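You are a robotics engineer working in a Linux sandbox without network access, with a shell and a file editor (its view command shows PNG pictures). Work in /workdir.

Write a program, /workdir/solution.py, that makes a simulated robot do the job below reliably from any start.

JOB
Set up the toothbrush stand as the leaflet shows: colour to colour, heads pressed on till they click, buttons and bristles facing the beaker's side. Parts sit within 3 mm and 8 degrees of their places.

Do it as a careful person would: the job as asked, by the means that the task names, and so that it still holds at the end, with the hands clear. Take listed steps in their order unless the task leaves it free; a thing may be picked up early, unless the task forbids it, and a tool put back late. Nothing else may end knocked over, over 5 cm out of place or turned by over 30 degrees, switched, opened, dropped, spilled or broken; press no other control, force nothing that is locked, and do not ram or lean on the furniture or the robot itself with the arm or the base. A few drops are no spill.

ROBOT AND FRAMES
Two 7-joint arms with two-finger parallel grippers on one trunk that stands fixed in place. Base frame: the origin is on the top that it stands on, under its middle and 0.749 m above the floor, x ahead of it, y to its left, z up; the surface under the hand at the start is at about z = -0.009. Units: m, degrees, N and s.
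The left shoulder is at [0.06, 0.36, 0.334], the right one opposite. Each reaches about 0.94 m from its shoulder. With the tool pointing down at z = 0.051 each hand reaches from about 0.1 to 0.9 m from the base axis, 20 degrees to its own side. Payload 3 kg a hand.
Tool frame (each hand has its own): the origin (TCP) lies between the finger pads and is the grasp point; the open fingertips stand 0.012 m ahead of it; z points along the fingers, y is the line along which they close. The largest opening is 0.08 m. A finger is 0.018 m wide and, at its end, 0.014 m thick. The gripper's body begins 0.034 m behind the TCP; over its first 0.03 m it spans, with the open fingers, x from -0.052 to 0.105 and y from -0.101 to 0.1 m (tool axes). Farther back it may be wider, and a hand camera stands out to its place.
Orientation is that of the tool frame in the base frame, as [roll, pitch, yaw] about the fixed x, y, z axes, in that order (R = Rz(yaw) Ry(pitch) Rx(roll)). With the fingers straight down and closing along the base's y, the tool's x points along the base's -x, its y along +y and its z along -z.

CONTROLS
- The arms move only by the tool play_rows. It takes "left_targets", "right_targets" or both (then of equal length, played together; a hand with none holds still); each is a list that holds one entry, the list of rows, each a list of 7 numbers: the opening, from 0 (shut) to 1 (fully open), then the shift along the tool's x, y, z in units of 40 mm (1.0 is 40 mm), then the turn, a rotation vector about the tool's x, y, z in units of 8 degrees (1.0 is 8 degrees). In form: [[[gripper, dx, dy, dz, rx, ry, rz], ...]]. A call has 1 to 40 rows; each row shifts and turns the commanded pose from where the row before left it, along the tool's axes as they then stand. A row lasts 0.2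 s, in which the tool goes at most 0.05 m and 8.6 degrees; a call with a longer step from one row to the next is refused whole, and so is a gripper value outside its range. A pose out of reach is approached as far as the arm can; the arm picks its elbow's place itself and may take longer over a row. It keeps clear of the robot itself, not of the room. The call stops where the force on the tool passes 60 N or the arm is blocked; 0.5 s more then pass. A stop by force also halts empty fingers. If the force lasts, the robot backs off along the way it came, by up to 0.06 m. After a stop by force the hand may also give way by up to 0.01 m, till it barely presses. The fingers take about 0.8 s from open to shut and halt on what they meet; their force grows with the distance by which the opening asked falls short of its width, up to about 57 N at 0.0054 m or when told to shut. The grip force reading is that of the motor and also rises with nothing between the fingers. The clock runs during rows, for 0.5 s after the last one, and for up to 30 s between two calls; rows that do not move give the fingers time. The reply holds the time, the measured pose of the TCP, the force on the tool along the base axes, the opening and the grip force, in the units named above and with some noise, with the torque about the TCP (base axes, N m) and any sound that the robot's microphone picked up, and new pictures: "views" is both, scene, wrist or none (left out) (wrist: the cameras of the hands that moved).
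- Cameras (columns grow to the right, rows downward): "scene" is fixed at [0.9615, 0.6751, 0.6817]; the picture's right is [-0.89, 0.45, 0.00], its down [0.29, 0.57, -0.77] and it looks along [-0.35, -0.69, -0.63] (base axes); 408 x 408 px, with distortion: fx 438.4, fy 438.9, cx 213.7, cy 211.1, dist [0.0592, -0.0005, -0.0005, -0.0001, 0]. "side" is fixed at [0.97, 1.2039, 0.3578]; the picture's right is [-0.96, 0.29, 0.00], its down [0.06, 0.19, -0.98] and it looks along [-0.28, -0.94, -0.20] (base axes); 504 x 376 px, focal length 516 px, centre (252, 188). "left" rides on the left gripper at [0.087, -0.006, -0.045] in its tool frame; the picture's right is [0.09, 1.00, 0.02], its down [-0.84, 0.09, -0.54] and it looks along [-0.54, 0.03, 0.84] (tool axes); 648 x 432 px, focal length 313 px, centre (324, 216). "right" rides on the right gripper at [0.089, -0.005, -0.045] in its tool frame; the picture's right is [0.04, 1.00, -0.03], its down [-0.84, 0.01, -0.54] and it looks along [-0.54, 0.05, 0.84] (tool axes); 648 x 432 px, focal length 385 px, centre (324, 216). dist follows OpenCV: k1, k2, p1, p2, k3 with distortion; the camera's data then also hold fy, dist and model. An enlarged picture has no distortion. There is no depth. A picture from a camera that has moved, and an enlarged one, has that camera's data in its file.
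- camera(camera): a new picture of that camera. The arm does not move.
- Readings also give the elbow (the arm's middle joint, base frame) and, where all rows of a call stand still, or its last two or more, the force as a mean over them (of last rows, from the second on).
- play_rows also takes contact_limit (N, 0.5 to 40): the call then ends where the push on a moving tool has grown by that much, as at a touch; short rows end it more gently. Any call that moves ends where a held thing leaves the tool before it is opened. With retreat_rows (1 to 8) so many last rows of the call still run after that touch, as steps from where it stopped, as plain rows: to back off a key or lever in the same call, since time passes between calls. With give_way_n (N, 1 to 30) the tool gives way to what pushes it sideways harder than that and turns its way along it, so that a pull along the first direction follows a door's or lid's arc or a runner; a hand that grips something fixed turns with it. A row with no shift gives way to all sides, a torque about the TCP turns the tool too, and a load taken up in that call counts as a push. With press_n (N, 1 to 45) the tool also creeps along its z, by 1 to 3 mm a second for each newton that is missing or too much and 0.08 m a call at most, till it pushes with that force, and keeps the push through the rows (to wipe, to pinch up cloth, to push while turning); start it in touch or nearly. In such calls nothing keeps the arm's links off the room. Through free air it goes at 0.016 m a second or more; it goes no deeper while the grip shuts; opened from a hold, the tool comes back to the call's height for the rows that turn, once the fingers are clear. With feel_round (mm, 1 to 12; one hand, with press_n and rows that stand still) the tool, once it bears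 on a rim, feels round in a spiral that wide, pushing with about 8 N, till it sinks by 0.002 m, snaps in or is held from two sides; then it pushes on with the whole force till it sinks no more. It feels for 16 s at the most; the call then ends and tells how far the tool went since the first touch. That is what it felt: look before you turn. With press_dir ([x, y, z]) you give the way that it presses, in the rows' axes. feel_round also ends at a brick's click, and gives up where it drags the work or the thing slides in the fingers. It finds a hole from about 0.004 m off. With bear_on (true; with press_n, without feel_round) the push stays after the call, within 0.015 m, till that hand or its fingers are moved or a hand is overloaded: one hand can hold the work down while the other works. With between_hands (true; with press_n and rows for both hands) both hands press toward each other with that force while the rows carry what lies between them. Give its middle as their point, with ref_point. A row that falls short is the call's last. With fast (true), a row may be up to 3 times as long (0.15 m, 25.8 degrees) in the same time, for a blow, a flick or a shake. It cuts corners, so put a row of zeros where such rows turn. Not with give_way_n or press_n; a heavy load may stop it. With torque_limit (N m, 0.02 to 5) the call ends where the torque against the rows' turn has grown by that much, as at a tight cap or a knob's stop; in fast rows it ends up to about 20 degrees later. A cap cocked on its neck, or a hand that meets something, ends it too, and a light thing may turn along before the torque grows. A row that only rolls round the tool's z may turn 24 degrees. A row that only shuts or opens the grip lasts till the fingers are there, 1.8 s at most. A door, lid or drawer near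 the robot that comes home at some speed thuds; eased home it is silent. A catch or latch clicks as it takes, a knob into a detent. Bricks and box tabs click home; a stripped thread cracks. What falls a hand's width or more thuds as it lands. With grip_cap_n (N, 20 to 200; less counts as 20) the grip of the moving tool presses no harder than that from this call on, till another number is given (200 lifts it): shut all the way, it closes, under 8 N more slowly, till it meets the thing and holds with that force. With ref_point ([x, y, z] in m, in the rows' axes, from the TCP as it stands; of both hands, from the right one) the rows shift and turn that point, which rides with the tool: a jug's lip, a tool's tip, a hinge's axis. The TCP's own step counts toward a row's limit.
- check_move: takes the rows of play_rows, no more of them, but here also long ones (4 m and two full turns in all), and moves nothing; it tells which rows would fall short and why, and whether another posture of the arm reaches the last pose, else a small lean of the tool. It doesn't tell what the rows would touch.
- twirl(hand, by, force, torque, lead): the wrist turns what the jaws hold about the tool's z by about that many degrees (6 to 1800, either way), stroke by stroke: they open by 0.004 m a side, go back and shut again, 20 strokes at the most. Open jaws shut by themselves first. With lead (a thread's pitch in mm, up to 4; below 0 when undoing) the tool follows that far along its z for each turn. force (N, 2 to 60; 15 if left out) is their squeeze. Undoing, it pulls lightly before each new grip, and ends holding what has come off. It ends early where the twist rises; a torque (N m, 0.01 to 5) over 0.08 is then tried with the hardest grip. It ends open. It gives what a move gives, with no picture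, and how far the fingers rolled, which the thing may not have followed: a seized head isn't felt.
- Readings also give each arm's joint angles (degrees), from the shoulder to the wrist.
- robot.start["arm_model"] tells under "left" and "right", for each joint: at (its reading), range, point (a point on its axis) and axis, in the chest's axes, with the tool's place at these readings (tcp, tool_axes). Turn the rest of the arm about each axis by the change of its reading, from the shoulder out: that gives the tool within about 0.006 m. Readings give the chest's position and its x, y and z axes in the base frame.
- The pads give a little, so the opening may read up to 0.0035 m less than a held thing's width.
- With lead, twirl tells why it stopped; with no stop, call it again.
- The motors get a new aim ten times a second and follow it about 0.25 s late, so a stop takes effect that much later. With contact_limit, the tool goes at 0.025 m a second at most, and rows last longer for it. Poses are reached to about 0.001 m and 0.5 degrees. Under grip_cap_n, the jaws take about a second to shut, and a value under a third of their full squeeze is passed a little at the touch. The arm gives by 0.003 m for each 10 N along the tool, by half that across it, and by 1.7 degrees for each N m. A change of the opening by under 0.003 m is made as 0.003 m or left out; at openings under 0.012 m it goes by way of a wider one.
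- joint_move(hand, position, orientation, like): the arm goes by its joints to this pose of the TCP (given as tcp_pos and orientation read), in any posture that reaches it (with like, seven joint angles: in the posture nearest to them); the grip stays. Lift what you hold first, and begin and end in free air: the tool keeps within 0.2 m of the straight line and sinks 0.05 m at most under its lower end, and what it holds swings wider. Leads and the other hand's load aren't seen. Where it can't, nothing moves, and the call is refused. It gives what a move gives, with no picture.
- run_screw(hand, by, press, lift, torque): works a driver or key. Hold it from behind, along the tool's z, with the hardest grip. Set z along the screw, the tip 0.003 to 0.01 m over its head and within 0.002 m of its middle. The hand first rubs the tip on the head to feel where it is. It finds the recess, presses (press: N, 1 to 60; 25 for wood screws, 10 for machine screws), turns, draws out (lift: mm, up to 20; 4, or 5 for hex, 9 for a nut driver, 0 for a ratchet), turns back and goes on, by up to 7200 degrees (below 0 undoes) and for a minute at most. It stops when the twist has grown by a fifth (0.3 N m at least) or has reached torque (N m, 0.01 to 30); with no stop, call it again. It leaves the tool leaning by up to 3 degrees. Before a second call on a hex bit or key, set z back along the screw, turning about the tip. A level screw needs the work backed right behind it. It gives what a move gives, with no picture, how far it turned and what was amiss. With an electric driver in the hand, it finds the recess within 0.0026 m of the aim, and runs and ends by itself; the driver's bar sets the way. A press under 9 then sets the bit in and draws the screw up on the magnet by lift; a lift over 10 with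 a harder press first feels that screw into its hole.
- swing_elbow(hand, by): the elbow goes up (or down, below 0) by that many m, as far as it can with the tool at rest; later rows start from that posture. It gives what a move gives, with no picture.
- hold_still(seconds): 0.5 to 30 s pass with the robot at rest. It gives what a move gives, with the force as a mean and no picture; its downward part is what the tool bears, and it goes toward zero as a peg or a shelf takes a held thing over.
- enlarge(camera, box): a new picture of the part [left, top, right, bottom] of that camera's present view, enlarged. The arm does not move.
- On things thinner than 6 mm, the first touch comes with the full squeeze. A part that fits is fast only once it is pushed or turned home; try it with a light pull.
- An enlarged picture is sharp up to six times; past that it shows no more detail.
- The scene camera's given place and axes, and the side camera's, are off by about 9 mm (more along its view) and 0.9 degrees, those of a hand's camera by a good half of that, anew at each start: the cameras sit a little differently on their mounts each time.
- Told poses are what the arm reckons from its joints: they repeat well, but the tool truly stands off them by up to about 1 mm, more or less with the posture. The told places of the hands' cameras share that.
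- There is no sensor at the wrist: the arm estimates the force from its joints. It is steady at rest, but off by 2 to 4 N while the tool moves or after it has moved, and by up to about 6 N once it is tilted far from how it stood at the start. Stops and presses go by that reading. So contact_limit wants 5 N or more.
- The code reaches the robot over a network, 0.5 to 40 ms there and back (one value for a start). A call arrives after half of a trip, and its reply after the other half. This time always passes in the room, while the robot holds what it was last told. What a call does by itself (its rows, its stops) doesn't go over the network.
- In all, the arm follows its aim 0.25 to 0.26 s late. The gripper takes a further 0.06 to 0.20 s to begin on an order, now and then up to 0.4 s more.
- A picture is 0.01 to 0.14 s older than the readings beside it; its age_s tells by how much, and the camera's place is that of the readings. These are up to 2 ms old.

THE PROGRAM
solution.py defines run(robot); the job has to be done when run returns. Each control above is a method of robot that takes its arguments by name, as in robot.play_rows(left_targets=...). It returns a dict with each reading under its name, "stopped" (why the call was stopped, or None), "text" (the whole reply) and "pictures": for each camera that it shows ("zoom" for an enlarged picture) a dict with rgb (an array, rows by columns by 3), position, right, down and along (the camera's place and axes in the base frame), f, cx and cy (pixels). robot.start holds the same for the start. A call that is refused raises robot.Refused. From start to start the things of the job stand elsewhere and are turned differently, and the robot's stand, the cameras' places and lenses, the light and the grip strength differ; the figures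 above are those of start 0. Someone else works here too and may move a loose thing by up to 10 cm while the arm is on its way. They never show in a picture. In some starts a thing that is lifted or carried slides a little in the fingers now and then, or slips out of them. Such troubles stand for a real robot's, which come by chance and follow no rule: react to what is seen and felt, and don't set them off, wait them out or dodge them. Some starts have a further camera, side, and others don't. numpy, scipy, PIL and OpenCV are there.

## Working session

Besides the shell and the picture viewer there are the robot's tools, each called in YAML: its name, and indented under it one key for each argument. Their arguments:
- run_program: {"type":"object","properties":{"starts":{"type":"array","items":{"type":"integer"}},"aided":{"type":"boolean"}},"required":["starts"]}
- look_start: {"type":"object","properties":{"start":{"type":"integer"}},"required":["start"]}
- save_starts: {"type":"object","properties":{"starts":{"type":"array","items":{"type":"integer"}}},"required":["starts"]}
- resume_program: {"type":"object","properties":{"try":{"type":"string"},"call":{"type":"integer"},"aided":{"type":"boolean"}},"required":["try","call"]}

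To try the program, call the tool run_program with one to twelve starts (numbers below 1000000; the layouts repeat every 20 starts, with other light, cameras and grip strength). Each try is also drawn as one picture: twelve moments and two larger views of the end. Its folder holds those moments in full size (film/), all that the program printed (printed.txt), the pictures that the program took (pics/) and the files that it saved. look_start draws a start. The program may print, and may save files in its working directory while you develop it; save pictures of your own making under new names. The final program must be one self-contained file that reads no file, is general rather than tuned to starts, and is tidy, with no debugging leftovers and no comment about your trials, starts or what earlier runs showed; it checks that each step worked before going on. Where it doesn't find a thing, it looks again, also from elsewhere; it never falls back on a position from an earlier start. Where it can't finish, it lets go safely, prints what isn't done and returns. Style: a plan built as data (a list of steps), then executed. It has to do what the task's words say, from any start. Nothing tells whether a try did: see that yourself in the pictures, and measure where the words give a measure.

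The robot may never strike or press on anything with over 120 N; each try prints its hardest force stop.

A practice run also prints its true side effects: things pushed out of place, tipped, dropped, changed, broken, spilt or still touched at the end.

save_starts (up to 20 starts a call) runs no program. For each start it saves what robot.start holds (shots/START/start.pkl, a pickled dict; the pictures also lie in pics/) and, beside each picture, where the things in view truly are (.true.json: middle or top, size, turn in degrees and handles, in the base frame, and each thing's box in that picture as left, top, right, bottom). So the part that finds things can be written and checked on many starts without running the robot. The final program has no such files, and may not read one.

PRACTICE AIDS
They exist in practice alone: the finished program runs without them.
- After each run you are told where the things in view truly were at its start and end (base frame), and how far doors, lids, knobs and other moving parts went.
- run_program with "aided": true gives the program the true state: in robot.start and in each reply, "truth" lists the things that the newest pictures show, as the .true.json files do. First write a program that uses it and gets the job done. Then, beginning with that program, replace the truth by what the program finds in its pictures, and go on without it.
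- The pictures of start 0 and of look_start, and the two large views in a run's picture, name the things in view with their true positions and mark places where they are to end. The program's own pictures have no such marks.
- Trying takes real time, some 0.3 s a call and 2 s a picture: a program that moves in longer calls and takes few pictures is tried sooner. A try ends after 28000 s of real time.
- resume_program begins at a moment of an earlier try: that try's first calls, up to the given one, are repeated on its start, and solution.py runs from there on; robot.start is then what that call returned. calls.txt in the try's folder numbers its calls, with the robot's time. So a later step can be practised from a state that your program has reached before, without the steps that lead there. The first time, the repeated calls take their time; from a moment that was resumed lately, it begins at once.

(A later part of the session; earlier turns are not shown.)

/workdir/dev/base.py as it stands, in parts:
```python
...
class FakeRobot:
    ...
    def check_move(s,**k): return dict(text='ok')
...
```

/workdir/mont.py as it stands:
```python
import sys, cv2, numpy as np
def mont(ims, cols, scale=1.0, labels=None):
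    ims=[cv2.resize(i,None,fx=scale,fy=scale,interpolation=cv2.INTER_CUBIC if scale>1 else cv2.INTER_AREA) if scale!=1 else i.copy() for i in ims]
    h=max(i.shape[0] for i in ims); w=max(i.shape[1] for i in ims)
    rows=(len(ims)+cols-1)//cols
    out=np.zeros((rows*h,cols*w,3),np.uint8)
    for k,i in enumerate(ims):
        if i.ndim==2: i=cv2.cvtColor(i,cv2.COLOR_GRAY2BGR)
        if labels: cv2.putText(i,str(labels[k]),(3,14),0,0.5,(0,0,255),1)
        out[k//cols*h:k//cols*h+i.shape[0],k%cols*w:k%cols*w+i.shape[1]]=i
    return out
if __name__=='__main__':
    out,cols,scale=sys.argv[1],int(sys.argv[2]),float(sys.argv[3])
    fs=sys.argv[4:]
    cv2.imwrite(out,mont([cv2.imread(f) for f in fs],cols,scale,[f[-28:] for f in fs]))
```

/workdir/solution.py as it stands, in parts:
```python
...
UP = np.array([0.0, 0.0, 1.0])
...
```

```bash
cd /workdir && sed -n 1740,2150p solution.py
```

```text
                break
        else:
            self.travel(hand, pose @ shift(z=-HOVER))
        hand.move(pose @ shift(z=-HOVER), pose @ shift(z=-0.045), step=0.008)
        return grasp

    def pick(self, grasp, goals):
        """Takes hold of a part."""
        _, hand, part, hold, opening = self.approach(grasp, goals)
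        pose, caught = part.pose @ hold, self.scene.caught(part)
        short = hand.feel(pose, 0.005)
        if short > 2.5 * MM and hand.feel(pose) > 2.5 * MM:
            hand.move(pose @ shift(z=-HOVER), step=0.015)
            part.lose()
            raise Setback(f"something is in the way of the {part}")
        if caught:
            hand.feel(shift(z=-0.012) @ pose, 0.002)
        elif short:
            hand.move(hand.aim @ shift(z=-MM))
        stopped = hand.set_jaws(0, grip_cap_n=SQUEEZE[part.kind])
        hand.load, hand.held, hand.release, hand.clicked = part, inverse(hand.pose) @ part.pose, opening, False
        hand.held = shift(y=-(hand.held @ hold)[1, 3]) @ hand.held
        excess = hand.width - self.planner.thickness(part, inverse(hold))
        if stopped or not -4.8 < excess / MM < (0.4 if part.kind == "ring" and not caught else 2.2):
            self.let_go(hand)
            part.lose()
            raise Setback(f"the fingers do not hold the {part} alone")
        hand.release = release(part, opening)

    def rake(self, ring):
        """Draws a ring into the open with the corner of a fingertip."""
        goals = self.planner.open_ground(ring)
        grasp = self.planner.grasp(ring, goals, raking=True)
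        if not grasp:
            ring.lose()
            raise Setback(f"there is no way to reach the {ring}")
        _, hand, _, hold, _ = self.approach(grasp, goals, raking=True)
        hand.move(shift(z=0.012) @ ring.pose @ hold, shift(z=0.006) @ ring.pose @ hold, step=0.006)
        hand.feel(shift(z=-0.003) @ ring.pose @ hold, 0.001)
        way = shift(*goals[0, :2, 3] - ring.pose[:2, 3])
        hand.edge(shift(z=0.5 * MM) @ hand.aim, way @ shift(z=0.5 * MM) @ hand.aim)
        hand.move(hand.aim, shift(z=0.012) @ hand.aim, hand.aim @ shift(z=-HOVER), step=0.006)
        ring.pose = way @ ring.pose
        self.scene.settle(ring, self.look_at(hand, ring, [0.003, 0.003, 0.001, 2, 2, 0.01]))

    def lift(self, hand):
        hand.move(shift(z=0.03) @ hand.aim, step=0.01)

    def lever(self, hand):
        """Eases the held ring up a tray's rim while a fingertip keeps the tray down; lets go of it unless it has come free."""
        ring, inward = hand.load, self.scene.inward(self.scene.middle(hand.load))
        stroke = self.planner.levering(ring, hand.aim)
        hand.play([shift(z=-min(row / 2, 3.5) * MM) @ pose for row, pose in enumerate(stroke)])
        levered = min(stroke, key=lambda pose: turns_between(pose, hand.aim))
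        over, beside = shift(z=0.012) @ levered, shift(*0.012 * UP - TRIAL_SHIFT * inward) @ levered
        hand.play(hand.path([levered], 0.0005))
        if hand.width > 0.015:
            hand.edge(over, beside)
            if self.left_tray(hand, inward) and hand.width > 0.015:
                return True
            hand.edge(beside, over, levered)
        hand.load = None
        hand.set_jaws(hand.release + 0.003)
        hand.edge(shift(z=0.002) @ hand.aim, shift(z=0.004) @ stroke[0], shift(z=0.02) @ stroke[0])
        hand.move(stroke[0] @ shift(z=-HOVER), step=0.015)
        return False

    def left_tray(self, hand, inward):
        """Whether the held ring has left its tray behind: bare table shows round it, or a fingertip now lands on the rim."""
        start, view = hand.aim, hand.picture()
        side = np.sign(inward @ start[:3, 1])
        around = MM * np.array([(x, y * side, 9) for x, y in ((16, 6), (16, 14), (26, 6), (26, 14), (-22, 5))])
        if sample(view.paint("table"), view.project(carry(start, around))).min() > 0.7:
            return True
        return all(hand.feel(shift(z=-depth) @ start, 0.002) for depth in (0.009, 0.01))

    def let_go(self, hand):
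        hand.load.pose, hand.load = hand.pose @ hand.held, None
        hand.set_jaws(hand.release)
        hand.move(*[hand.aim @ shift(z=-z) for z in (0.003, 0.007, 0.012, 0.02, HOVER)], step=0.015)

    def look_in_hand(self, hand, *framed, shaken=False):
        """Measures how the part sits in the fingers, in which a shaken one may have swung; returns the view."""
        part, pads = hand.load, hand.pose @ shift(z=0.005)
        part.pose = hand.pose @ hand.held
        view = hand.picture(np.concatenate([self.scene.skin(part), *framed]), 0.012)
        self.scene.cover([view], part)
        lean = 1 if part.kind in ("handle", "head") and not shaken else 3
        spread = [0.0015, 0.0005, 0.002, 0.6 * lean, lean, 3 if part.kind in ("handle", "tube") else 0.01]
        fits = {swing: self.scene.measure(part, pads @ turn(y=swing) @ inverse(pads) @ part.pose, [view], spread, 0.003, 6, pads)
                for swing in ((0, -4, 4, -8, 8, -13, 13) if shaken else (0,))}
        pose, share = fits[max(fits, key=lambda swing: fits[swing][1] - abs(swing) / 400)]
        change = inverse(hand.pose) @ pose @ inverse(hand.held)
        if share < 0.4:
            raise Setback(f"the {part} is not seen in the fingers")
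        part.pose, hand.held = pose, inverse(hand.pose) @ pose
        if share > 0.7 and part.kind not in WELLS and abs(hand.held[1, 2]) < 0.05:
            hand.trim(across(hand.held[:3, 3], hand.held[:3, 2])[1])
        return view

    def look_at_seat(self, hand, shaken=False):
        """Measures the held part and, in the same view, the stand or handle that is to take it; returns whether that is seen."""
        part, scene = hand.load, self.scene
        mouth = carry(scene.seat(part), circle(0.02 if part.kind in STATIONS else 0.05, -0.015))
        view = self.look_in_hand(hand, mouth, shaken=shaken)
        if part.kind in STATIONS:
            handle = self.parts["handle", part.colour]
            scene.cover([view], handle)
            pose, share = scene.fit(handle, handle.pose, [view], [0.001, 0.001, 0.0004, 0.1, 0.1, 0.1], 0.002, 4)
            handle.pose = pose if share > 0.45 else handle.pose
        else:
            view.hide(scene.things())
            pose, share = fit_stand(view, scene.stand, scene.scale, [0.001, 0.001, 1e-5, 1e-3, 1e-3, 0.2], 0.002, 0)
            scene.stand = pose if share > 0.45 else scene.stand
        return share > 0.45

    def carry_to_seat(self, hand, height):
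        """Brings the held part over its seat and looks at both; returns the turn about its axis with which it is to go in."""
        part = hand.load
        for first in (True, False, False):
            cost, goal = self.planner.goal(hand, part, inverse(hand.held), hand.release, self.planner.seats(part))
            if cost > BARRED + 15:
                break
            spin = inverse(self.scene.seat(part)) @ goal
            self.travel(hand, shift(z=height) @ goal @ inverse(hand.held))
            if not self.look_at_seat(hand) and first:
                self.look_for_stand(hand)
            elif turns_between(goal @ inverse(hand.held), hand.aim) < 10:
                return spin
        raise Setback(f"the {part} has shifted in the fingers")

    def above_seat(self, hand):
        return (hand.pose @ hand.held - self.scene.seat(hand.load))[2, 3]

    def lower_into_seat(self, hand):
        """Lines the held part up with its seat and lowers it till it is home."""
        part, scene = hand.load, self.scene
        travel = (SHAFT_TOP - STATIONS[part.kind] if part.kind in STATIONS else DEPTHS[part.kind]) * scene.scale
        entered = travel - 3 * MM if part.kind == "head" else 2.5 * MM
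        spin = self.carry_to_seat(hand, travel + 0.02)

        def over(height, aside=(0, 0)):
            return shift(*aside, height) @ scene.seat(part) @ spin @ inverse(hand.held)

        for aside in MM * np.array([(0, 0), (0, 0), (1.5, 0), (-1.5, 0), (0, 1.5), (0, -1.5)]):
            hand.move(over(travel + 0.016, aside), over(travel + 0.005, aside), step=0.005)
            for _ in range(2):
                hand.feel(over(-0.008, aside))
                if self.above_seat(hand) < entered:
                    if part.kind != "head" or self.press_home(hand):
                        return
                    break
            hand.move(over(travel + 0.02), step=0.006)
            self.look_at_seat(hand, shaken=True)
        raise Setback(f"the {part} does not go into its place")

    def straighten(self, hand):
        """Lines a held head up with its handle, which turns along with it till the oval socket stops it on either side."""
        head, handle = hand.load, self.parts["handle", hand.load.colour]
        spin = self.spin(head, head.pose)
        stop = np.copysign(SOCKET_PLAY, spin)
        angles = np.r_[np.linspace(spin, -stop, int(abs(spin + stop) / 2.5)), np.linspace(-stop, stop, 16), np.linspace(stop, 0, 9)]
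        hand.play([hand.aim @ hand.held @ turn(z=angle - spin) @ inverse(hand.held) for angle in angles])
        handle.pose = handle.pose @ turn(z=-self.spin(handle, handle.pose))

    def press_home(self, hand):
        """Presses a head on, harder and harder till it clicks; returns False if it only stands on the shaft's tip."""
        hand.clicked |= hand.load in self.clicked
        perched = max(self.above_seat(hand) - MM, 0.013)
        for force, rows in ((20, 11), (33, 9), (45, 13)):
            if not hand.clicked:
                hand.press(force, [hand.aim] * rows)
            if not hand.clicked and self.above_seat(hand) > perched:
                hand.ease()
                return False
        for _ in range(3):
            if not hand.clicked and self.above_seat(hand) > -3 * MM and hand.force[2] < 52:
                hand.play(hand.path([hand.aim @ shift(z=0.002)] * 3, 0.001))
        if hand.clicked:
            self.clicked.add(hand.load)
        hand.ease()
        return True

    def set_down(self, hand):
        """Stands the held part on a bare place of the table, or lays it there if the hand cannot stand it up."""
        part = hand.load
        part.pose = hand.pose @ hand.held
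        goals = [self.planner.goal(hand, part, inverse(hand.held), hand.release, self.planner.spots(part, tilt))
                 for tilt in part.rests()]
        goal = min(goals, key=lambda goal: max(goal[0], BARRED))[1]
        if goal is None:
            raise Setback(f"there is no room to set the {part} down")
        self.travel(hand, shift(z=0.04) @ goal @ inverse(hand.held))
        with suppress(Setback):
            self.look_in_hand(hand, shaken=True)
            hand.move(shift(z=0.035) @ goal @ inverse(hand.held), step=0.008)
        for _ in range(2):
            hand.feel(shift(z=goal[2, 3] - (hand.aim @ hand.held)[2, 3] - 0.008) @ hand.aim, 0.0025)
            if (hand.pose @ hand.held - goal)[2, 3] < 1.5 * MM:
                break
        if part.kind == "head" and hand.held[2, 2] < -0.98:
            # Loosened fingers slide down the neck first, lest the brush hang on one of them.
            hand.set_jaws(0.0125)
            hand.edge(*[hand.aim @ shift(z=0.003)] * 2)
            hand.held = shift(z=-0.003) @ hand.held
        self.let_go(hand)

    def spin(self, part, pose):
        """By how much a part in that pose is turned from the way it is to face."""
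        period = SYMMETRY[part.kind]
        return wrap(heading((inverse(self.scene.stand) @ pose)[:3, 0]), period) if period > 90 else 0.0

    def sits(self, part, pose, slack=4.5):
        """Whether a part in that pose is down in its seat, which then centres it, and faces the right way."""
        offset, spin = inverse(self.scene.seat(part)) @ pose, abs(self.spin(part, pose))
        if part.kind == "head":
            handle = self.parts["handle", part.colour]
            spin = max(spin, abs(self.spin(handle, handle.pose)) - 1)
        tilt = angle_between(pose[:3, 2], UP)
        down = -6 < offset[2, 3] / MM < (5.5 if part.kind == "ring" else 3.5)
        return down and np.hypot(*offset[:2, 3]) < 8 * MM and spin < slack and tilt < 6

    # The steps

    def fit(self, step, attempt):
        """Puts a part in its place."""
        part = self.parts[step.kind, step.colour]
        if any(hand.load for hand in self.hands):
            raise Setback("a hand is not free")
        if part.kind == "head":
            self.choose_head(part)
        if not self.look_for(part):
            raise Setback(f"the {part} is not found")
        sat = self.sits(part, part.pose)
        if sat and part.kind != "head":
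            part.seated = True
            return
        ready = not (part.lying() and part.kind in STATIONS or self.scene.caught(part))
        grasp = ready and self.planner.grasp(part, self.planner.seats(part))
        if not grasp:
            self.make_ready(part)
            return
        hand = grasp.hand
        self.pick(grasp, self.planner.seats(part))
        if self.on_shaft(part, part):
            self.straighten(hand)
            self.press_home(hand)
        else:
            self.lift(hand)
            self.lower_into_seat(hand)
        self.let_go(hand)
        part.pose = upright(part.pose)
        if part in self.clicked:
            part.pose[2, 3] = self.scene.seat(part)[2, 3]
        self.look_at(hand, part, [0.001, 0.001, 0.002, 0.5, 0.5, 4])
        if part.kind == "head" and not (sat or part in self.clicked):
            raise Setback(f"the {part} has not clicked")
        if not self.sits(part, part.pose):
            raise Setback(f"the {part} does not sit right")
        part.seated = True

    def on_shaft(self, head, part):
        """Whether a head is already on the shaft that is to take that part."""
        return head.kind == "head" and distance(head.pose[:3, 3], self.scene.seat(part)[:3, 3]) < 0.03

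    def choose_head(self, part):
        """The heads are all alike: makes the easiest one this step's part."""
        def effort(head):
            grasp = not head.lying() and self.planner.grasp(head, self.planner.seats(part))
            return not self.on_shaft(head, part), grasp.cost if grasp else np.inf, head.tilt()

        loose = [other for other in self.scene.known() if other.kind == "head" and not other.seated and other not in self.clicked]
        if loose and part not in self.clicked:
            part.swap(min(loose, key=effort))

    def make_ready(self, part):
        """Stands a lying part up or turns it so that this can be done, or takes away a neighbour that is in the way."""
        candidates = sorted(self.scene.riders(part), key=lambda rider: self.planner.holds(rider)[0].min()) or [part]
        for other in candidates:
            if self.planner.cornered(other):
                self.rake(other)
                return
            for tilt in other.rests():
                spots = self.planner.spots(other, tilt)
                grasp = self.planner.grasp(other, spots)
                if grasp:
                    self.set_aside(grasp, spots)
                    return
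            candidates += [one for one in self.planner.blockers(other, spots) if one not in candidates]
        part.lose()
        raise Setback(f"there is no way to take the {part}")

    def set_aside(self, grasp, spots):
        hand, part = grasp.hand, grasp.part
        caught, fallen = self.scene.caught(part), part.lying()
        self.pick(grasp, spots)
        if not caught or self.lever(hand):
            self.lift(hand)
            self.set_down(hand)
        if caught or fallen:
            part.lose()
            self.look_for(part)
        else:
            self.look_at(hand, part, [0.002, 0.002, 0.001, 2, 2, 8])

    def inspect(self, step, attempt):
        """Looks at the stand from the front and checks the parts that have been put in."""
        scene = self.scene
        target = scene.on_stand((-20, 0, 70))
        hand = self.nearest_hand(target)
        self.use(hand)
        seated = [part for part in scene.known() if part.seated]
        views = []
        for bearing in (150, 210):
            self.face(hand, target, heading(scene.stand[:3, 0]) + bearing, 48, 0.3)
            views.append(hand.picture(np.concatenate([scene.on_stand(border(*STAND_HALF)), *map(scene.skin, seated)]), 0.01))
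        if not scene.follow_stand(views):
            self.look_for_stand(hand)
            raise Setback("the stand was moved")
        for part in seated:
            scene.cover(views, part)
            showing = scene.shown(part, part.pose, views)
            pose = scene.verify(part, showing, [0.002, 0.002, 0.002, 1, 1, 8], 0.003) if showing else part.pose
            if scene.carries(part):
                part.pose = part.pose if pose is None else frame(part.pose[:3, 3], upright(pose)[:3, :3])
            elif pose is None or not self.sits(part, pose, 5.2):
                part.pose, part.seated = part.pose if pose is None else pose, False
                if part.kind == "ring" and self.parts["head", part.colour] in seated:
                    self.attempts[Step("fit", "ring", part.colour)] = ATTEMPTS
                elif pose is None:
                    part.lose()
        if not all(part.seated for part in seated):
            raise Setback("a part is out of place")

    def recover(self, hand):
        """Lifts a hand clear, and sets down what it still holds."""
        part = hand.load
        if part:
            part.pose = hand.pose @ hand.held
            hand.opening = 0
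            hand.play([hand.aim] * 12)
            slid = [shift(z=z) @ hand.held for z in np.arange(0, 0.05, 0.002)]
            fitting = [held for held in slid if abs(self.planner.thickness(part, held) - MM - hand.width) < 3.5 * MM]
            hand.held = (fitting + slid)[0]
            if hand.empty():
                hand.load = None
                part.lose()
        if hand.aim[2, 3] < 0.22:
            hand.move(shift(z=HOVER) @ hand.aim, step=0.015)
        if hand.load:
            self.set_down(hand)
            part.lose()

    def done(self, step):
        return self.parts[step.kind, step.colour].seated if step.action == "fit" else step in self.finished

    def possible(self, step):
        before = step.colour and {"ring": "handle", "head": "ring"}.get(step.kind)
        ready = step is PLAN[0] or self.scene and (not before or self.parts[before, step.colour].seated)
        return ready and self.attempts[step] < ATTEMPTS

    def effort(self, step):
        """How hard a step looks among those for the other colours."""
        part = self.parts.get((step.kind, step.colour))
        if step.action != "fit" or step.kind not in ("handle", "ring") or part.pose is None:
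            return 0
        return max(self.planner.holds(part)[0].min(), 1) + self.attempts[step] + 3 * self.scene.caught(part)

    def execute(self, plan):
        """Works through the steps in their order, the easiest colour first; returns those that could not be done."""
        while True:
            open_steps = [step for step in plan if not self.done(step)]
            possible = list(filter(self.possible, open_steps))
            if not possible:
                return open_steps
            step = min((step for step in possible if step[:2] == possible[0][:2]), key=self.effort)
            self.attempted, known = None, self.scene.known() if self.scene else []
            try:
                getattr(self, step.action)(step, self.attempts[step])
                self.finished.add(step)
                self.attempts[step] += 0.5
            except self.troubles as setback:
                self.setbacks[str(setback)] += 1
                if self.attempted is not None:
                    self.planner.failed.append(self.attempted)
                for hand in self.hands:
                    with suppress(*self.troubles):
                        self.recover(hand)
                with suppress(*self.troubles):
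                    self.look_for(*known)
                self.attempts[step] += 1

    def finish(self):
        """Leaves both hands empty and clear of the work."""
        for hand in self.hands:
            for action in (self.recover, self.recover, self.park):
                with suppress(*self.troubles):
                    action(hand)


def run(robot):
    job = Job(robot)
    undone = job.execute(PLAN)
    job.finish()
    for setback, count in job.setbacks.items():
        print(f"Setback ({count}x): {setback}.")
    for step in undone:
        print("Not done:", *filter(None, step))
    if not undone:
        print("The toothbrush stand is set up.")
```

View /workdir/runs/066_start413/film.png

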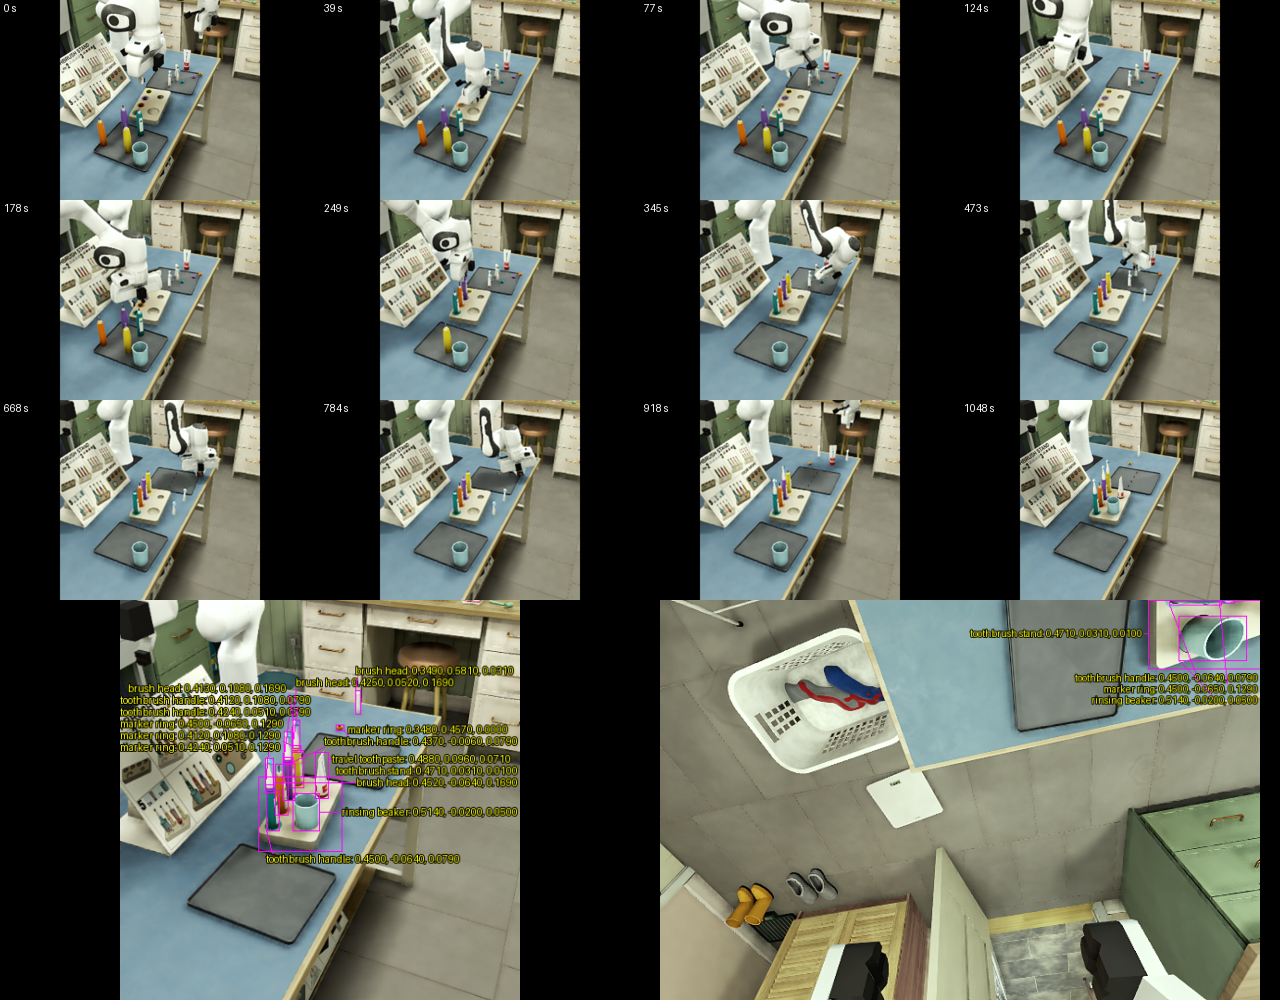

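```bash
cd /workdir && ls runs/066_start413 | head; wc runs/066_start413/calls.txt; cut -c1-200 runs/066_start413/calls.txt | awk '{k=$0; sub(/^[^ ]* +[^ ]* +[^ ]* +/,"",k); print}' | sed -n 480,560p
```

```text
calls.txt
film
film.png
pics
printed.txt
solution.py
 1068  4272 23811 runs/066_start413/calls.txt
480 794.3 s play_rows
481 795.5 s play_rows
482 795.6 s check_move
483 798.8 s play_rows
484 800.2 s joint_move
485 802.2 s play_rows
486 802.2 s enlarge
487 804.2 s play_rows
488 807.4 s play_rows
489 808.4 s play_rows
490 810.3 s play_rows
491 812.7 s play_rows
492 812.8 s check_move
493 812.9 s check_move
494 813.0 s check_move
495 813.0 s check_move
496 813.1 s check_move
497 813.1 s check_move
498 813.2 s check_move
499 813.2 s check_move
500 813.3 s check_move
501 813.4 s check_move
502 813.4 s check_move
503 813.5 s check_move
504 813.5 s check_move
505 813.6 s check_move
506 813.7 s check_move
507 813.7 s check_move
508 813.8 s check_move
509 813.8 s check_move
510 813.9 s check_move
511 814.0 s check_move
512 814.0 s check_move
513 814.1 s check_move
514 814.1 s check_move
515 814.2 s check_move
516 814.2 s check_move
517 814.3 s check_move
518 814.4 s check_move
519 814.4 s check_move
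520 814.5 s check_move
521 814.5 s check_move
522 814.6 s check_move
523 814.6 s check_move
524 814.7 s check_move
525 814.8 s check_move
526 814.8 s check_move
527 814.9 s check_move
528 814.9 s check_move
529 815.0 s check_move
530 815.0 s check_move
531 815.1 s check_move
532 816.3 s play_rows
533 816.5 s check_move
534 816.5 s check_move
535 816.6 s check_move
536 816.6 s check_move
537 816.7 s check_move
538 816.8 s check_move
539 816.8 s check_move
540 816.9 s check_move
541 816.9 s check_move
542 817.0 s check_move
543 817.1 s check_move
544 817.1 s check_move
545 817.2 s check_move
546 817.2 s check_move
547 817.3 s check_move
548 817.4 s check_move
549 817.4 s check_move
550 817.5 s check_move
551 817.5 s check_move
552 817.6 s check_move
553 817.7 s check_move
554 817.7 s check_move
555 817.8 s check_move
556 817.9 s check_move
557 817.9 s check_move
558 818.0 s check_move
559 818.0 s check_move
560 818.1 s check_move
```

```bash
cd /workdir && cat build.sh sm.sh lg.sh; cat dev/final.py; ls dev; cat dev/mkres.py; ls src; cat src/9*.py | head -150
```

```text
cd /workdir; cat src/*.py dev/harness.py $1 > solution.py; python3 -m pyflakes solution.py 2>/dev/null; python3 -c "import ast;ast.parse(open('solution.py').read())"
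# summary of runs: sh sm.sh 014
for d in runs/$1_start*; do echo "== $d"; grep -h "SETBACK\|TRUTH\|JUDGE\|END\|Error\|resync\|detour\|LEANT\|REFUSED\|TEXT\|by joints\|aside\|stopped\|lost\|thud" $d/log.txt | sed 's/toothbrush //;s/marker //;s/brush //;s/  */ /g' | cut -c1-${3:-150} | awk -v n=${2:-14} 'NR<=n||/JUDGE|END/'; done
f () 
{ 
    awk -v a=$2 -v b=$3 '{n=substr($1,2)+0; if($1!~/^\[/)n=p; p=n} n>=a&&n<=b' runs/$1/log.txt | sed 's/  */ /g' | cut -c1-140
}
f "$@"
# builds the clean solution
import glob,re,ast
s=''.join(open(f).read() for f in sorted(glob.glob('/workdir/src/*.py')))
s=re.sub(r'^ *note\(.*\)\n','',s,flags=re.M); assert 'note(' not in s
ast.parse(s); open('/workdir/solution.py','w').write(s); print(len(s.split('\n')),max(map(len,s.split('\n'))))
acc.py
base.py
cal5.pkl
cals.pkl
collect.py
cruisesim.py
drift.py
ed.py
exp1.py
exp2.py
exp3.py
exp_arm.py
final.py
final_043.py
harness.py
heads.py
hues2.py
iksim.py
inhand.py
inhand2.py
lib0.py
mkres.py
plansim.py
props.py
resume.py
src_014
src_016
src_026
src_031
src_041
src_043
src_054
src_062
src_old
survey.py
t1.py
t10.py
t11.py
t12.py
t13.py
t2.py
t3.py
t4.py
t5.py
t6.py
t7.py
t8.py
t9.py
turns.py
twist.py
x_drop.py
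x_ik.py
x_lever.py
x_lever2.py
x_pry.py
x_rake.py
x_rel.py
x_rest.py
x_riders.py
x_rings.py
x_slid.py
x_twist.py
x_twist2.py
x_twist3.py
# python3 dev/mkres.py run n extra.py
import sys,pickle,base64,os
run,n,extra=sys.argv[1],int(sys.argv[2]),sys.argv[3]
D=pickle.load(open(f'/workdir/runs/{run}/data.pkl','rb')); s=pickle.load(open('/workdir/shots/0/start.pkl','rb'))
d=dict(view=[v for v in D['views'] if v['n']==n][0],scene=D['scene'],hands=D['hands'],base={k:v for k,v in s.items() if k!='pictures'})
open('/tmp/extra.py','w').write('\n_DATA=%r\n'%base64.b64encode(pickle.dumps(d))+open('/workdir/dev/resume.py').read()+open(extra).read())
os.system('sh /workdir/build.sh /tmp/extra.py')
00_head.py
10_shapes.py
15_body.py
20_vision.py
30_search.py
35_scene.py
40_hand.py
50_plan.py
60_job.pycat: 'src/9*.py': No such file or directory
```

```bash
cd /workdir && cp solution.py dev/final_066.py && cp -r src dev/src_066 && cat dev/harness.py && cat dev/resume.py && awk '{print $4}' runs/066_start413/calls.txt | uniq -c | awk '{n+=$1; if($1>8) print n,$0}' && cp dev/final_066.py solution.py && cat >> solution.py <<'EOF'


def run(robot):
    np.set_printoptions(precision=3, suppress=True)
    s = robot.start
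    print({k: v for k, v in s.items() if k.startswith("left")})
    print(s["text"][:600])
    for rows in ([[1,0,0,0,0,0,0]], [[1,0,0,-1,0,0,0]]*5, [[1,0,0,-5,0,0,0]]):
        print(robot.check_move(left_targets=[rows])["text"])
    P = Rotation.from_euler("xyz", s["left_orientation"], degrees=True).as_matrix()
    up = P.T @ UP
    print(robot.check_move(left_targets=[[[1,*up.tolist(),0,0,0]]*8])["text"])
EOF
```

```text
import pickle, time, traceback
np.set_printoptions(precision=1,suppress=True,linewidth=170)
_LOG=open('log.txt','w'); _R=[]
def note(*a):
    print('[%d p%d]'%(_R[0].calls,_R[0].pics) if _R else '',*a,file=_LOG,flush=True)
    if a and str(a[0]) in('STEP','SETBACK','look','pick') or str(a[0]).startswith('in hand'): _compare(a[0])
_NAMES={'handle':'toothbrush handle','ring':'marker ring','head':'brush head','beaker':'rinsing beaker','tube':'travel toothpaste'}
_J=[]; _SAID={}
def _compare(tag):
    T=_R[0].truth; j=_J[0]
    if not T or not j.scene or tag in('STEP','pick'): return
    for t in T:
        ks=[p for p in j.scene.known() if _NAMES[p.kind]==t['name']]
        if t['name'] not in _NAMES.values(): continue
        d=min([distance(j.scene.middle(p),t['centre']) for p in ks]+[9])
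        key=tuple(np.round(t['centre'],2))
        if d>.004 and key not in _SAID: _SAID[key]=1; print('      TRUTH off by %d:'%(d*1e3),t['name'],t['centre'],t['yaw'],t['tilt'],file=_LOG,flush=True)
_LAST={}
def _moves(T):
    if not _J: return
    j=_J[0]; held=[_NAMES[h.load.kind] for h in j.hands if h.load]
    for h in j.hands:
        if h.load and T:
            p=h.pose@h.held; m=j.scene.middle(h.load,p)+p[:3,0]*1.5e-3*(h.load.kind=='head'); ts=[t for t in T if t['name'] in held]
            if ts:
                t=min(ts,key=lambda t:distance(t['centre'],m)); e=(t['centre']-m)@h.pose[:3,:3]*1e3; y=wrap(t['yaw']-heading(p[:3,1]),SYMMETRY[h.load.kind])*(SYMMETRY[h.load.kind]>90)
                if np.abs(e).max()>2.2 or abs(y)>4 or abs(t['tilt']-angle_between(p[:3,2],UP))>2: note('      TRUTH in hand',e,'yaw %.0f tilt %d'%(y,t['tilt']))
    for name in {t['name'] for t in T or [] if 'yaw' in t}:
        now=[t for t in T if t['name']==name]; old=_LAST.setdefault(name,[]); full=4 if name in list(_NAMES.values())[:3] else 1
        for t in now:
            if any(distance(o['centre'],t['centre'])<.0025 for o in old): continue
            gone=[o for o in old if all(distance(o['centre'],n['centre'])>=.0025 for n in now)]
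            if len(old)==full and gone:
                o=min(gone,key=lambda o:distance(o['centre'],t['centre'])); old.remove(o)
                if name not in held and not o.get('held'): note('      TRUTH moved',name,o['centre'],o['yaw'],'->',t['centre'],t['yaw'],t['tilt'])
            old.append(dict(t,held=name in held))
_MAXP=180
class _Abort(BaseException): pass
class _Robot:
    def __init__(s,r): s.r=r; s.start=r.start; s.Refused=r.Refused; s.calls=0; s.pics=0; s.truth=None; s.aided='truth' in r.start; s.views=[]; s.joints=[]
    def __getattr__(s,n):
        def f(**k):
            s.calls+=1
            if s.pics>_MAXP or s.calls>1500: raise _Abort()
            try: rep=getattr(s.r,n)(**k)
            except s.Refused as e: note('REFUSED',n,e); raise
            if rep.get('pictures'): s.pics+=1; s.truth=rep.get('truth'); _moves(s.truth)
            if rep.get('stopped') and ('contact_limit' not in k or rep['stopped'][:14] not in _SAID or '60 N' in rep['stopped']): _SAID[rep['stopped'][:14]]=1; note('stopped',rep['stopped'])
            for line in rep['text'].split('\n'):
                if 'leant' in line or 'struck' in line: note('LEANT',line,rep.get('left_joint angles'),rep.get('right_joint angles'))
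                elif n!='check_move' and not line.startswith(('left','right','chest','clock','stop')):
                    key=''.join(c for c in line if c.isalpha())[:25]
                    if key not in _SAID: _SAID[key]=1; note('TEXT',line[:200])
            if 'left_joint angles' in rep: s.joints.append((s.calls,n,rep['left_joint angles'],rep['right_joint angles']))
            if rep.get('heard'): note('heard',rep['heard'])
            return rep
        return f
_init=Job.__init__
def _init2(self,robot): _init(self,robot); _J.append(self)
Job.__init__=_init2
_pic=Hand.picture
def _pic2(self,*a):
    v=_pic(self,*a); j=_J[0]
    _R[0].views.append(dict(n=_R[0].pics,hand=self.name,told=v.told,cor=self.correction,bal=self.balance,f=v.f,centre=v.centre,fingers=v.fingers,pose=self.pose,width=self.width,held=self.held if self.load else None,load=(self.load.kind,self.load.colour) if self.load else None,truth=_R[0].truth,
        parts={k:(p.pose,p.seated,p.hue) for k,p in j.parts.items()},stand=j.scene.stand if j.scene else None,trays=list(j.scene.trays) if j.scene else None))
    return v
Hand.picture=_pic2
def _judge(end):
    T=max(end,key=len); j=_J[0]; S=j.scene; st=[t for t in T if t['name']=='toothbrush stand'][0]; bad=[]; worst=[0,0]
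    F=shift(*st['centre'][:2],st['foot_top_z'][1])@turn(z=st['yaw']-90)
    for (k,c),p in j.parts.items():
        place=WELLS[k][:2] if k in WELLS else SOCKETS[S.order.index(c)]
        m=carry(F,S.scale*np.array([place[0]+1.5*(k=='head'),place[1],STATIONS.get(k,0)-DEPTHS.get(k,19.8)+p.shape.height/2]))
        ts=[t for t in T if t['name']==_NAMES[k]]
        if not ts: bad.append(k); continue
        t=ts[COLOURS.index(c)] if len(ts)==4 and k!='head' else min(ts,key=lambda t:distance(t['centre'],m))
        e=distance(t['centre'],m)*1e3; y=abs(wrap(t['yaw']-st['yaw'],SYMMETRY[k]))*(SYMMETRY[k]>90); worst=np.maximum(worst,[e,max(y,min(t['tilt'],180-t['tilt']))])
        if e>3 or y>6 or (min(t['tilt'],180-t['tilt']) if k=='ring' else t['tilt'])>6: bad.append('%s %s y%d t%d'%(p,(t['centre']-m)*1e3,y,t['tilt']))
    note('JUDGE',worst,bad)
def _dump(r,j,end=()):
    robot=r.r
    pickle.dump(dict(views=r.views,joints=r.joints,end=end,start=robot.start.get('truth'),hands=[dict(mount=h.mount,shoulder=h.shoulder,correction=h.correction,balance=h.balance,f=h.f) for h in j.hands],scene={k:v for k,v in vars(j.scene).items() if k!='parts'} if j.scene else None),open('data.pkl','wb'))
_run=run
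def run(robot):
    try: _run(r)
    except _Abort: note('ABORT END')
    except Exception: note(traceback.format_exc()); raise
    finally:
        j=_J[0]; end=[]
        if r.aided:
            for cam in('scene','left','right'): end.append(robot.camera(camera=cam)['truth'])
        if end: _judge(end)
        import resource; note('END cpu %.0f rss %d'%(time.process_time()-t0,resource.getrusage(0).ru_maxrss/1e3),[str(p) for p in j.parts.values() if not p.seated])
        _dump(r,j,end)

def _resumed(robot,runname,n):
    import os
    r=_Robot(robot); _R.append(r)
    D=pickle.loads(__import__('base64').b64decode(_DATA))
    base=dict(D['base']); base.update({k:v for k,v in robot.start.items() if k!='pictures'}); base['pictures']={}
    r.start=base; j=Job(r); r.start.update({k:v for k,v in D['base'].items() if 'joint' in k})
    v=D['view']; S=Scene.__new__(Scene); vars(S).update(D['scene']); S.parts=j.parts
    for k,(p,s,h) in v['parts'].items(): S.parts[k].pose,S.parts[k].seated,S.parts[k].hue=p,s,h
    S.stand,S.trays=v['stand'],v['trays']; j.scene=S
    for h,d in zip(j.hands,D['hands']): h.mount,h.shoulder,h.correction,h.balance=d['mount'],d['shoulder'],d['correction'],d['balance']
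    j.planner=Planner(S,j.hands,j.reaches); j.finished|=set(PLAN[:2])
    if all(p.seated for p in j.parts.values() if p.kind=='handle'): j.finished.add(Step('inspect','handle'))
    return r,j
124       9 enlarge
394      10 play_rows
435      10 play_rows
476      10 play_rows
531      40 check_move
612      80 check_move
653      40 check_move
694      40 check_move
735      40 check_move
776      40 check_move
817      40 check_move
858      40 check_move
899      40 check_move
912      12 check_move
1020      20 check_move
```

resume_program:
  try: "066_start413"
  call: 491

```text
start 413: the program ran to its end; ended at 813 s after 4 calls; force stops 0; side effects: none; picture: runs/067_start413/film.png
truly, at the start (base frame, m): toothbrush stand middle [0.471, 0.031, 0.01], turned 103.0 degrees; toothbrush handle middle [0.532, -0.159, 0.075], turned 60.0 degrees; marker ring middle [0.507, 0.299, 0.004], turned -46.0 degrees; toothbrush handle middle [0.429, -0.278, 0.075], turned -93.0 degrees; marker ring middle [0.566, 0.418, 0.005], turned 10.0 degrees; toothbrush handle middle [0.465, -0.173, 0.075], turned -155.0 degrees; marker ring middle [0.543, 0.376, 0.004], turned 70.0 degrees; toothbrush handle middle [0.542, -0.263, 0.075], turned -129.0 degrees; marker ring middle [0.405, 0.445, 0.0], turned -38.0 degrees; rinsing beaker middle [0.612, -0.282, 0.038], turned 113.0 degrees; travel toothpaste middle [0.465, 0.451, 0.059], turned 7.0 degrees; brush head middle [0.463, 0.24, 0.035], turned 87.0 degrees; brush head middle [0.445, 0.275, 0.035], turned 141.0 degrees; brush head middle [0.477, 0.312, 0.035], turned 73.0 degrees; brush head middle [0.446, 0.353, 0.035], turned 157.0 degrees; handle tray middle [0.531, -0.226, 0.002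], turned 93.0 degrees
truly, at the end (base frame, m): toothbrush stand middle [0.471, 0.031, 0.01], turned 103.0 degrees; toothbrush handle middle [0.45, -0.064, 0.079], turned 104.0 degrees; marker ring middle [0.451, -0.064, 0.129], turned -120.0 degrees; toothbrush handle middle [0.437, -0.006, 0.079], turned 102.0 degrees; marker ring middle [0.348, 0.457, 0.0], turned 71.0 degrees; toothbrush handle middle [0.424, 0.05, 0.079], turned 105.0 degrees; marker ring middle [0.424, 0.05, 0.129], turned 43.0 degrees; toothbrush handle middle [0.412, 0.108, 0.079], turned 103.0 degrees; marker ring middle [0.412, 0.108, 0.129], turned -158.0 degrees; rinsing beaker middle [0.612, -0.282, 0.038], turned 113.0 degrees; travel toothpaste middle [0.47, 0.519, 0.059], turned 31.0 degrees; brush head middle [0.591, 0.039, 0.031], turned 59.0 degrees; brush head middle [0.531, 0.611, 0.031], turned 180.0 degrees; brush head middle [0.591, 0.158, 0.031], turned 60.0 degrees; brush head middle [0.349, 0.581, 0.031], turned -150.0 degrees; brush head tray middle [0.454, 0.302, 0.003], turned 99.0 degrees
truly, parts that move: pink gift box right wall top turns from 90 (shut) to 0 (open) degrees: 0 at the start, 0 to 0 on the way, 0 at the end; pink gift box front wall turns from 90 (shut) to 0 (open) degrees: -0 at the start, -0 to -0 on the way, -0 at the end
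{'left_tcp_pos': [0.3358, 0.46, 0.0678], 'left_orientation': [-179.6, 12.9, -179.8], 'left_force': [-1.0, -0.6, 0.0], 'left_mean force': [-1.15, -0.56, 0.23], 'left_wrist_torque': [-0.02, -0.05, 0.04], 'left_width': 0.0279, 'left_gripper_force': 0.1, 'left_joint angles': [11.1, 11.7, -49.0, 173.8, -55.4, -20.5, 18.7], 'left_elbow': [0.187, 0.3992, 0.632], "left joints allow a turn about the tool's z of": [10.0, -100.0]}
clock: 812.7
left_tcp_pos: [0.3358, 0.46, 0.0678]
left_orientation: [-179.6, 12.9, -179.8]
left_force: [-1.0, -0.6, 0.0]
left_mean force: [-1.15, -0.56, 0.23]
left_wrist_torque: [-0.02, -0.05, 0.04]
left_width: 0.0279
left_gripper_force: 0.1
left_joint angles: [11.1, 11.7, -49.0, 173.8, -55.4, -20.5, 18.7]
left_elbow: [0.187, 0.3992, 0.632]
right_tcp_pos: [0.4994, -0.4203, 0.5499]
right_orientation: [-179.9, 0.4, 179.8]
right_force: [0.7, -1.4, 0.6]
right_mean force: [0.7, -1.41, 0.55]
right_wrist_torque: [-0.09, 0.16, -0.01]
right_width: 0.0312
right_gripper_force: 0.2
right_joint angles: [-7
every row is in reach
left hand would fall short: row 1, 2, 3, 4, 5 (row 1: the arm would meet the robot's body; short by 0.038 m and 0.0 degrees; no clear posture reaches the last pose from here; it does with the tool turned by [-15.0, 0.0, -3.0] degrees about the base axes)
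left hand would fall short: row 1 (row 1: the arm would meet the robot's body; short by 0.198 m and 0.0 degrees; no clear posture reaches the last pose from here; it does with the tool turned by [-15.0, 0.0, -3.0] degrees about the base axes)
left hand would fall short: row 1, 2, 3, 4, 5, 6, 7, 8 (row 1: the arm would meet the robot's body; short by 0.036 m and 0.0 degrees; another posture of the arm reaches the last pose)
```

```bash
cd /workdir && cat dev/base.py | head -60; ls runs/066_start404/pics | grep png | wc -l; python3 - <<'EOF'
import glob,cv2,numpy as np
fs=sorted(glob.glob('/workdir/runs/066_start404/pics/*.png'))
print(fs[:3],len(fs))
ims=[]
for f in fs[36:]:
    im=cv2.resize(cv2.imread(f),(162,108)); cv2.putText(im,f.split('/')[-1][:3],(2,12),0,.4,(0,255,255),1); ims.append(im)
while len(ims)%10: ims.append(0*ims[0])
cv2.imwrite('/tmp/o.png',np.vstack([np.hstack(ims[i:i+10]) for i in range(0,len(ims),10)]))
EOF
```

```text
import glob,pickle,sys,time,json,os
sys.path.insert(0,'/workdir')
from mont import mont
for _f in sorted(glob.glob('/workdir/src/*.py')): exec(compile(open(_f).read(),_f,'exec'))
np.set_printoptions(precision=2,suppress=True,linewidth=170)
def draw(view,items,scale=1):
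    im=cv2.resize(view.rgb[:,:,::-1].copy(),None,fx=scale,fy=scale,interpolation=cv2.INTER_CUBIC)
    for shape,pose in items:
        _,px,n=outline(view,shape,inverse(view.pose)@pose)
        for p in (px+0.5)*scale-0.5: cv2.circle(im,tuple(np.round(p*8).astype(int)),8,(0,255,0),-1,cv2.LINE_AA,3)
    return im
NOTES=[]
def note(*a): NOTES.append(' '.join(str(x) for x in a))
def mkparts(): return {(k,c):Part(k,c) for k,c in [(k,c) for k in('handle','ring','head') for c in COLOURS]+[('beaker',None),('tube',None)]}
def mkview(l,c=np.eye(4),w=.08): return View(l['pic'],c,[carry(l['pose'],corners_of(b+np.array([[-1],[1]])*MM)) for b in hand_boxes(w)[:6]])
NAMES={'handle':'toothbrush handle','ring':'marker ring','head':'brush head','beaker':'rinsing beaker','tube':'travel toothpaste'}
def errors(S,T):
    o=[]
    for (k,c),p in S.parts.items():
        ts=[t for t in T if t['name']==NAMES[k]]
        if p.pose is None: o.append(f'{p} MISSING'); continue
        m=S.middle(p)+(p.pose[:3,0]*1.5*S.scale if k=='head' else 0)
        t=ts[COLOURS.index(c)] if k in('handle','ring') and len(ts)==4 else min(ts,key=lambda t:np.linalg.norm(m-t['centre']))
        e=(m-t['centre'])*1e3; y=wrap(heading(p.pose[:3,1])-t['yaw'],180 if k=='tube' else 360) if k in('handle','head','tube') else 0
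        if np.abs(e).max()>2.2 or abs(y)>8 or abs(p.tilt()-t['tilt'])>5: o.append(f'{p} {e} yaw {y:.0f} tilt {p.tilt():.0f}/{t["tilt"]}')
    return o
def load(run):
    D=pickle.load(open(f'/workdir/runs/{run}/data.pkl','rb')); fs=sorted(glob.glob(f'/workdir/runs/{run}/pics/*_zoom.png'),key=lambda f:int(os.path.basename(f).split('_')[0]))
    for v,f in zip(D['views'],fs): v['file']=f
    D['n0']=n0=[v['n'] for v in D['views'] if v['stand'] is not None][0]
    if 'balance' not in D['hands'][0]:
        S=getscene(D,n0)
        for h,name in zip(D['hands'],('left','right')):
            V=[getview(D,k) for k in range(n0-12,n0)]; c=colour_at([v for v in V if v.info['hand']==name],S.on_stand(circle(10,-8)+(*WELLS['beaker'][:2],0)))/STAND_TINT
            h['balance']=c[1]/c
    return D
def getview(D,n):
    v=[v for v in D['views'] if v['n']==n][0]
    t=v['told']; pic=dict(rgb=cv2.imread(v['file'])[:,:,::-1].copy(),position=t[:3,3],right=t[:3,0],down=t[:3,1],along=t[:3,2],f=v['f'],cx=v['centre'][0]+.5,cy=v['centre'][1]+.5)
    h=D['hands'][v['hand']=='right']; V=View(pic,h['correction'],v['fingers'],h.get('balance',np.ones(3))); V.info=v; return V
def getscene(D,n):
    v=[v for v in D['views'] if v['n']==n][0]
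    S=Scene.__new__(Scene); S.airer=np.zeros((0,3)); vars(S).update(D['scene']); S.parts=mkparts()
    for k,(p,s,h) in v['parts'].items(): S.parts[k].pose,S.parts[k].seated,S.parts[k].hue=p,s,h
    if v['stand'] is not None: S.stand=v['stand']
    if v.get('trays') is not None: S.trays=v['trays']
    if not len(S.airer):
        corners = sorted(cv2.boxPoints(cv2.minAreaRect(S.edge)), key=lambda corner: corner @ S.stand[:2, 1])
        back, front = sorted(corners[:2], key=lambda corner: corner @ S.stand[:2, 0])
        S.airer = carry(shift(*front, S.table) @ turn(z=heading(front - back)), AIRER)
    return S
def overlay(D,n,S=None):
    V=getview(D,n); S=S or getscene(D,n)
    im=draw(V,[(p.shape,p.pose@sized(S.scale)) for p in S.known()]+[(TRAY,t) for t in S.trays])
    cv2.putText(im,str(n),(5,20),0,.7,(0,0,255),2); return im
def sheet(ims,cols,out='/tmp/o.png',w=640):
    ims=[cv2.resize(i,(w,w*i.shape[0]//i.shape[1]),interpolation=cv2.INTER_AREA) for i in ims]
    h=max(i.shape[0] for i in ims); ims=[cv2.copyMakeBorder(i,0,h-i.shape[0],0,0,0) for i in ims]
    ims+=[0*ims[0]]*(-len(ims)%cols)
    cv2.imwrite(out,np.vstack([np.hstack(ims[i:i+cols]) for i in range(0,len(ims),cols)]))
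110
['/workdir/runs/066_start404/pics/000_left.png', '/workdir/runs/066_start404/pics/000_right.png', '/workdir/runs/066_start404/pics/000_scene.png'] 110
```

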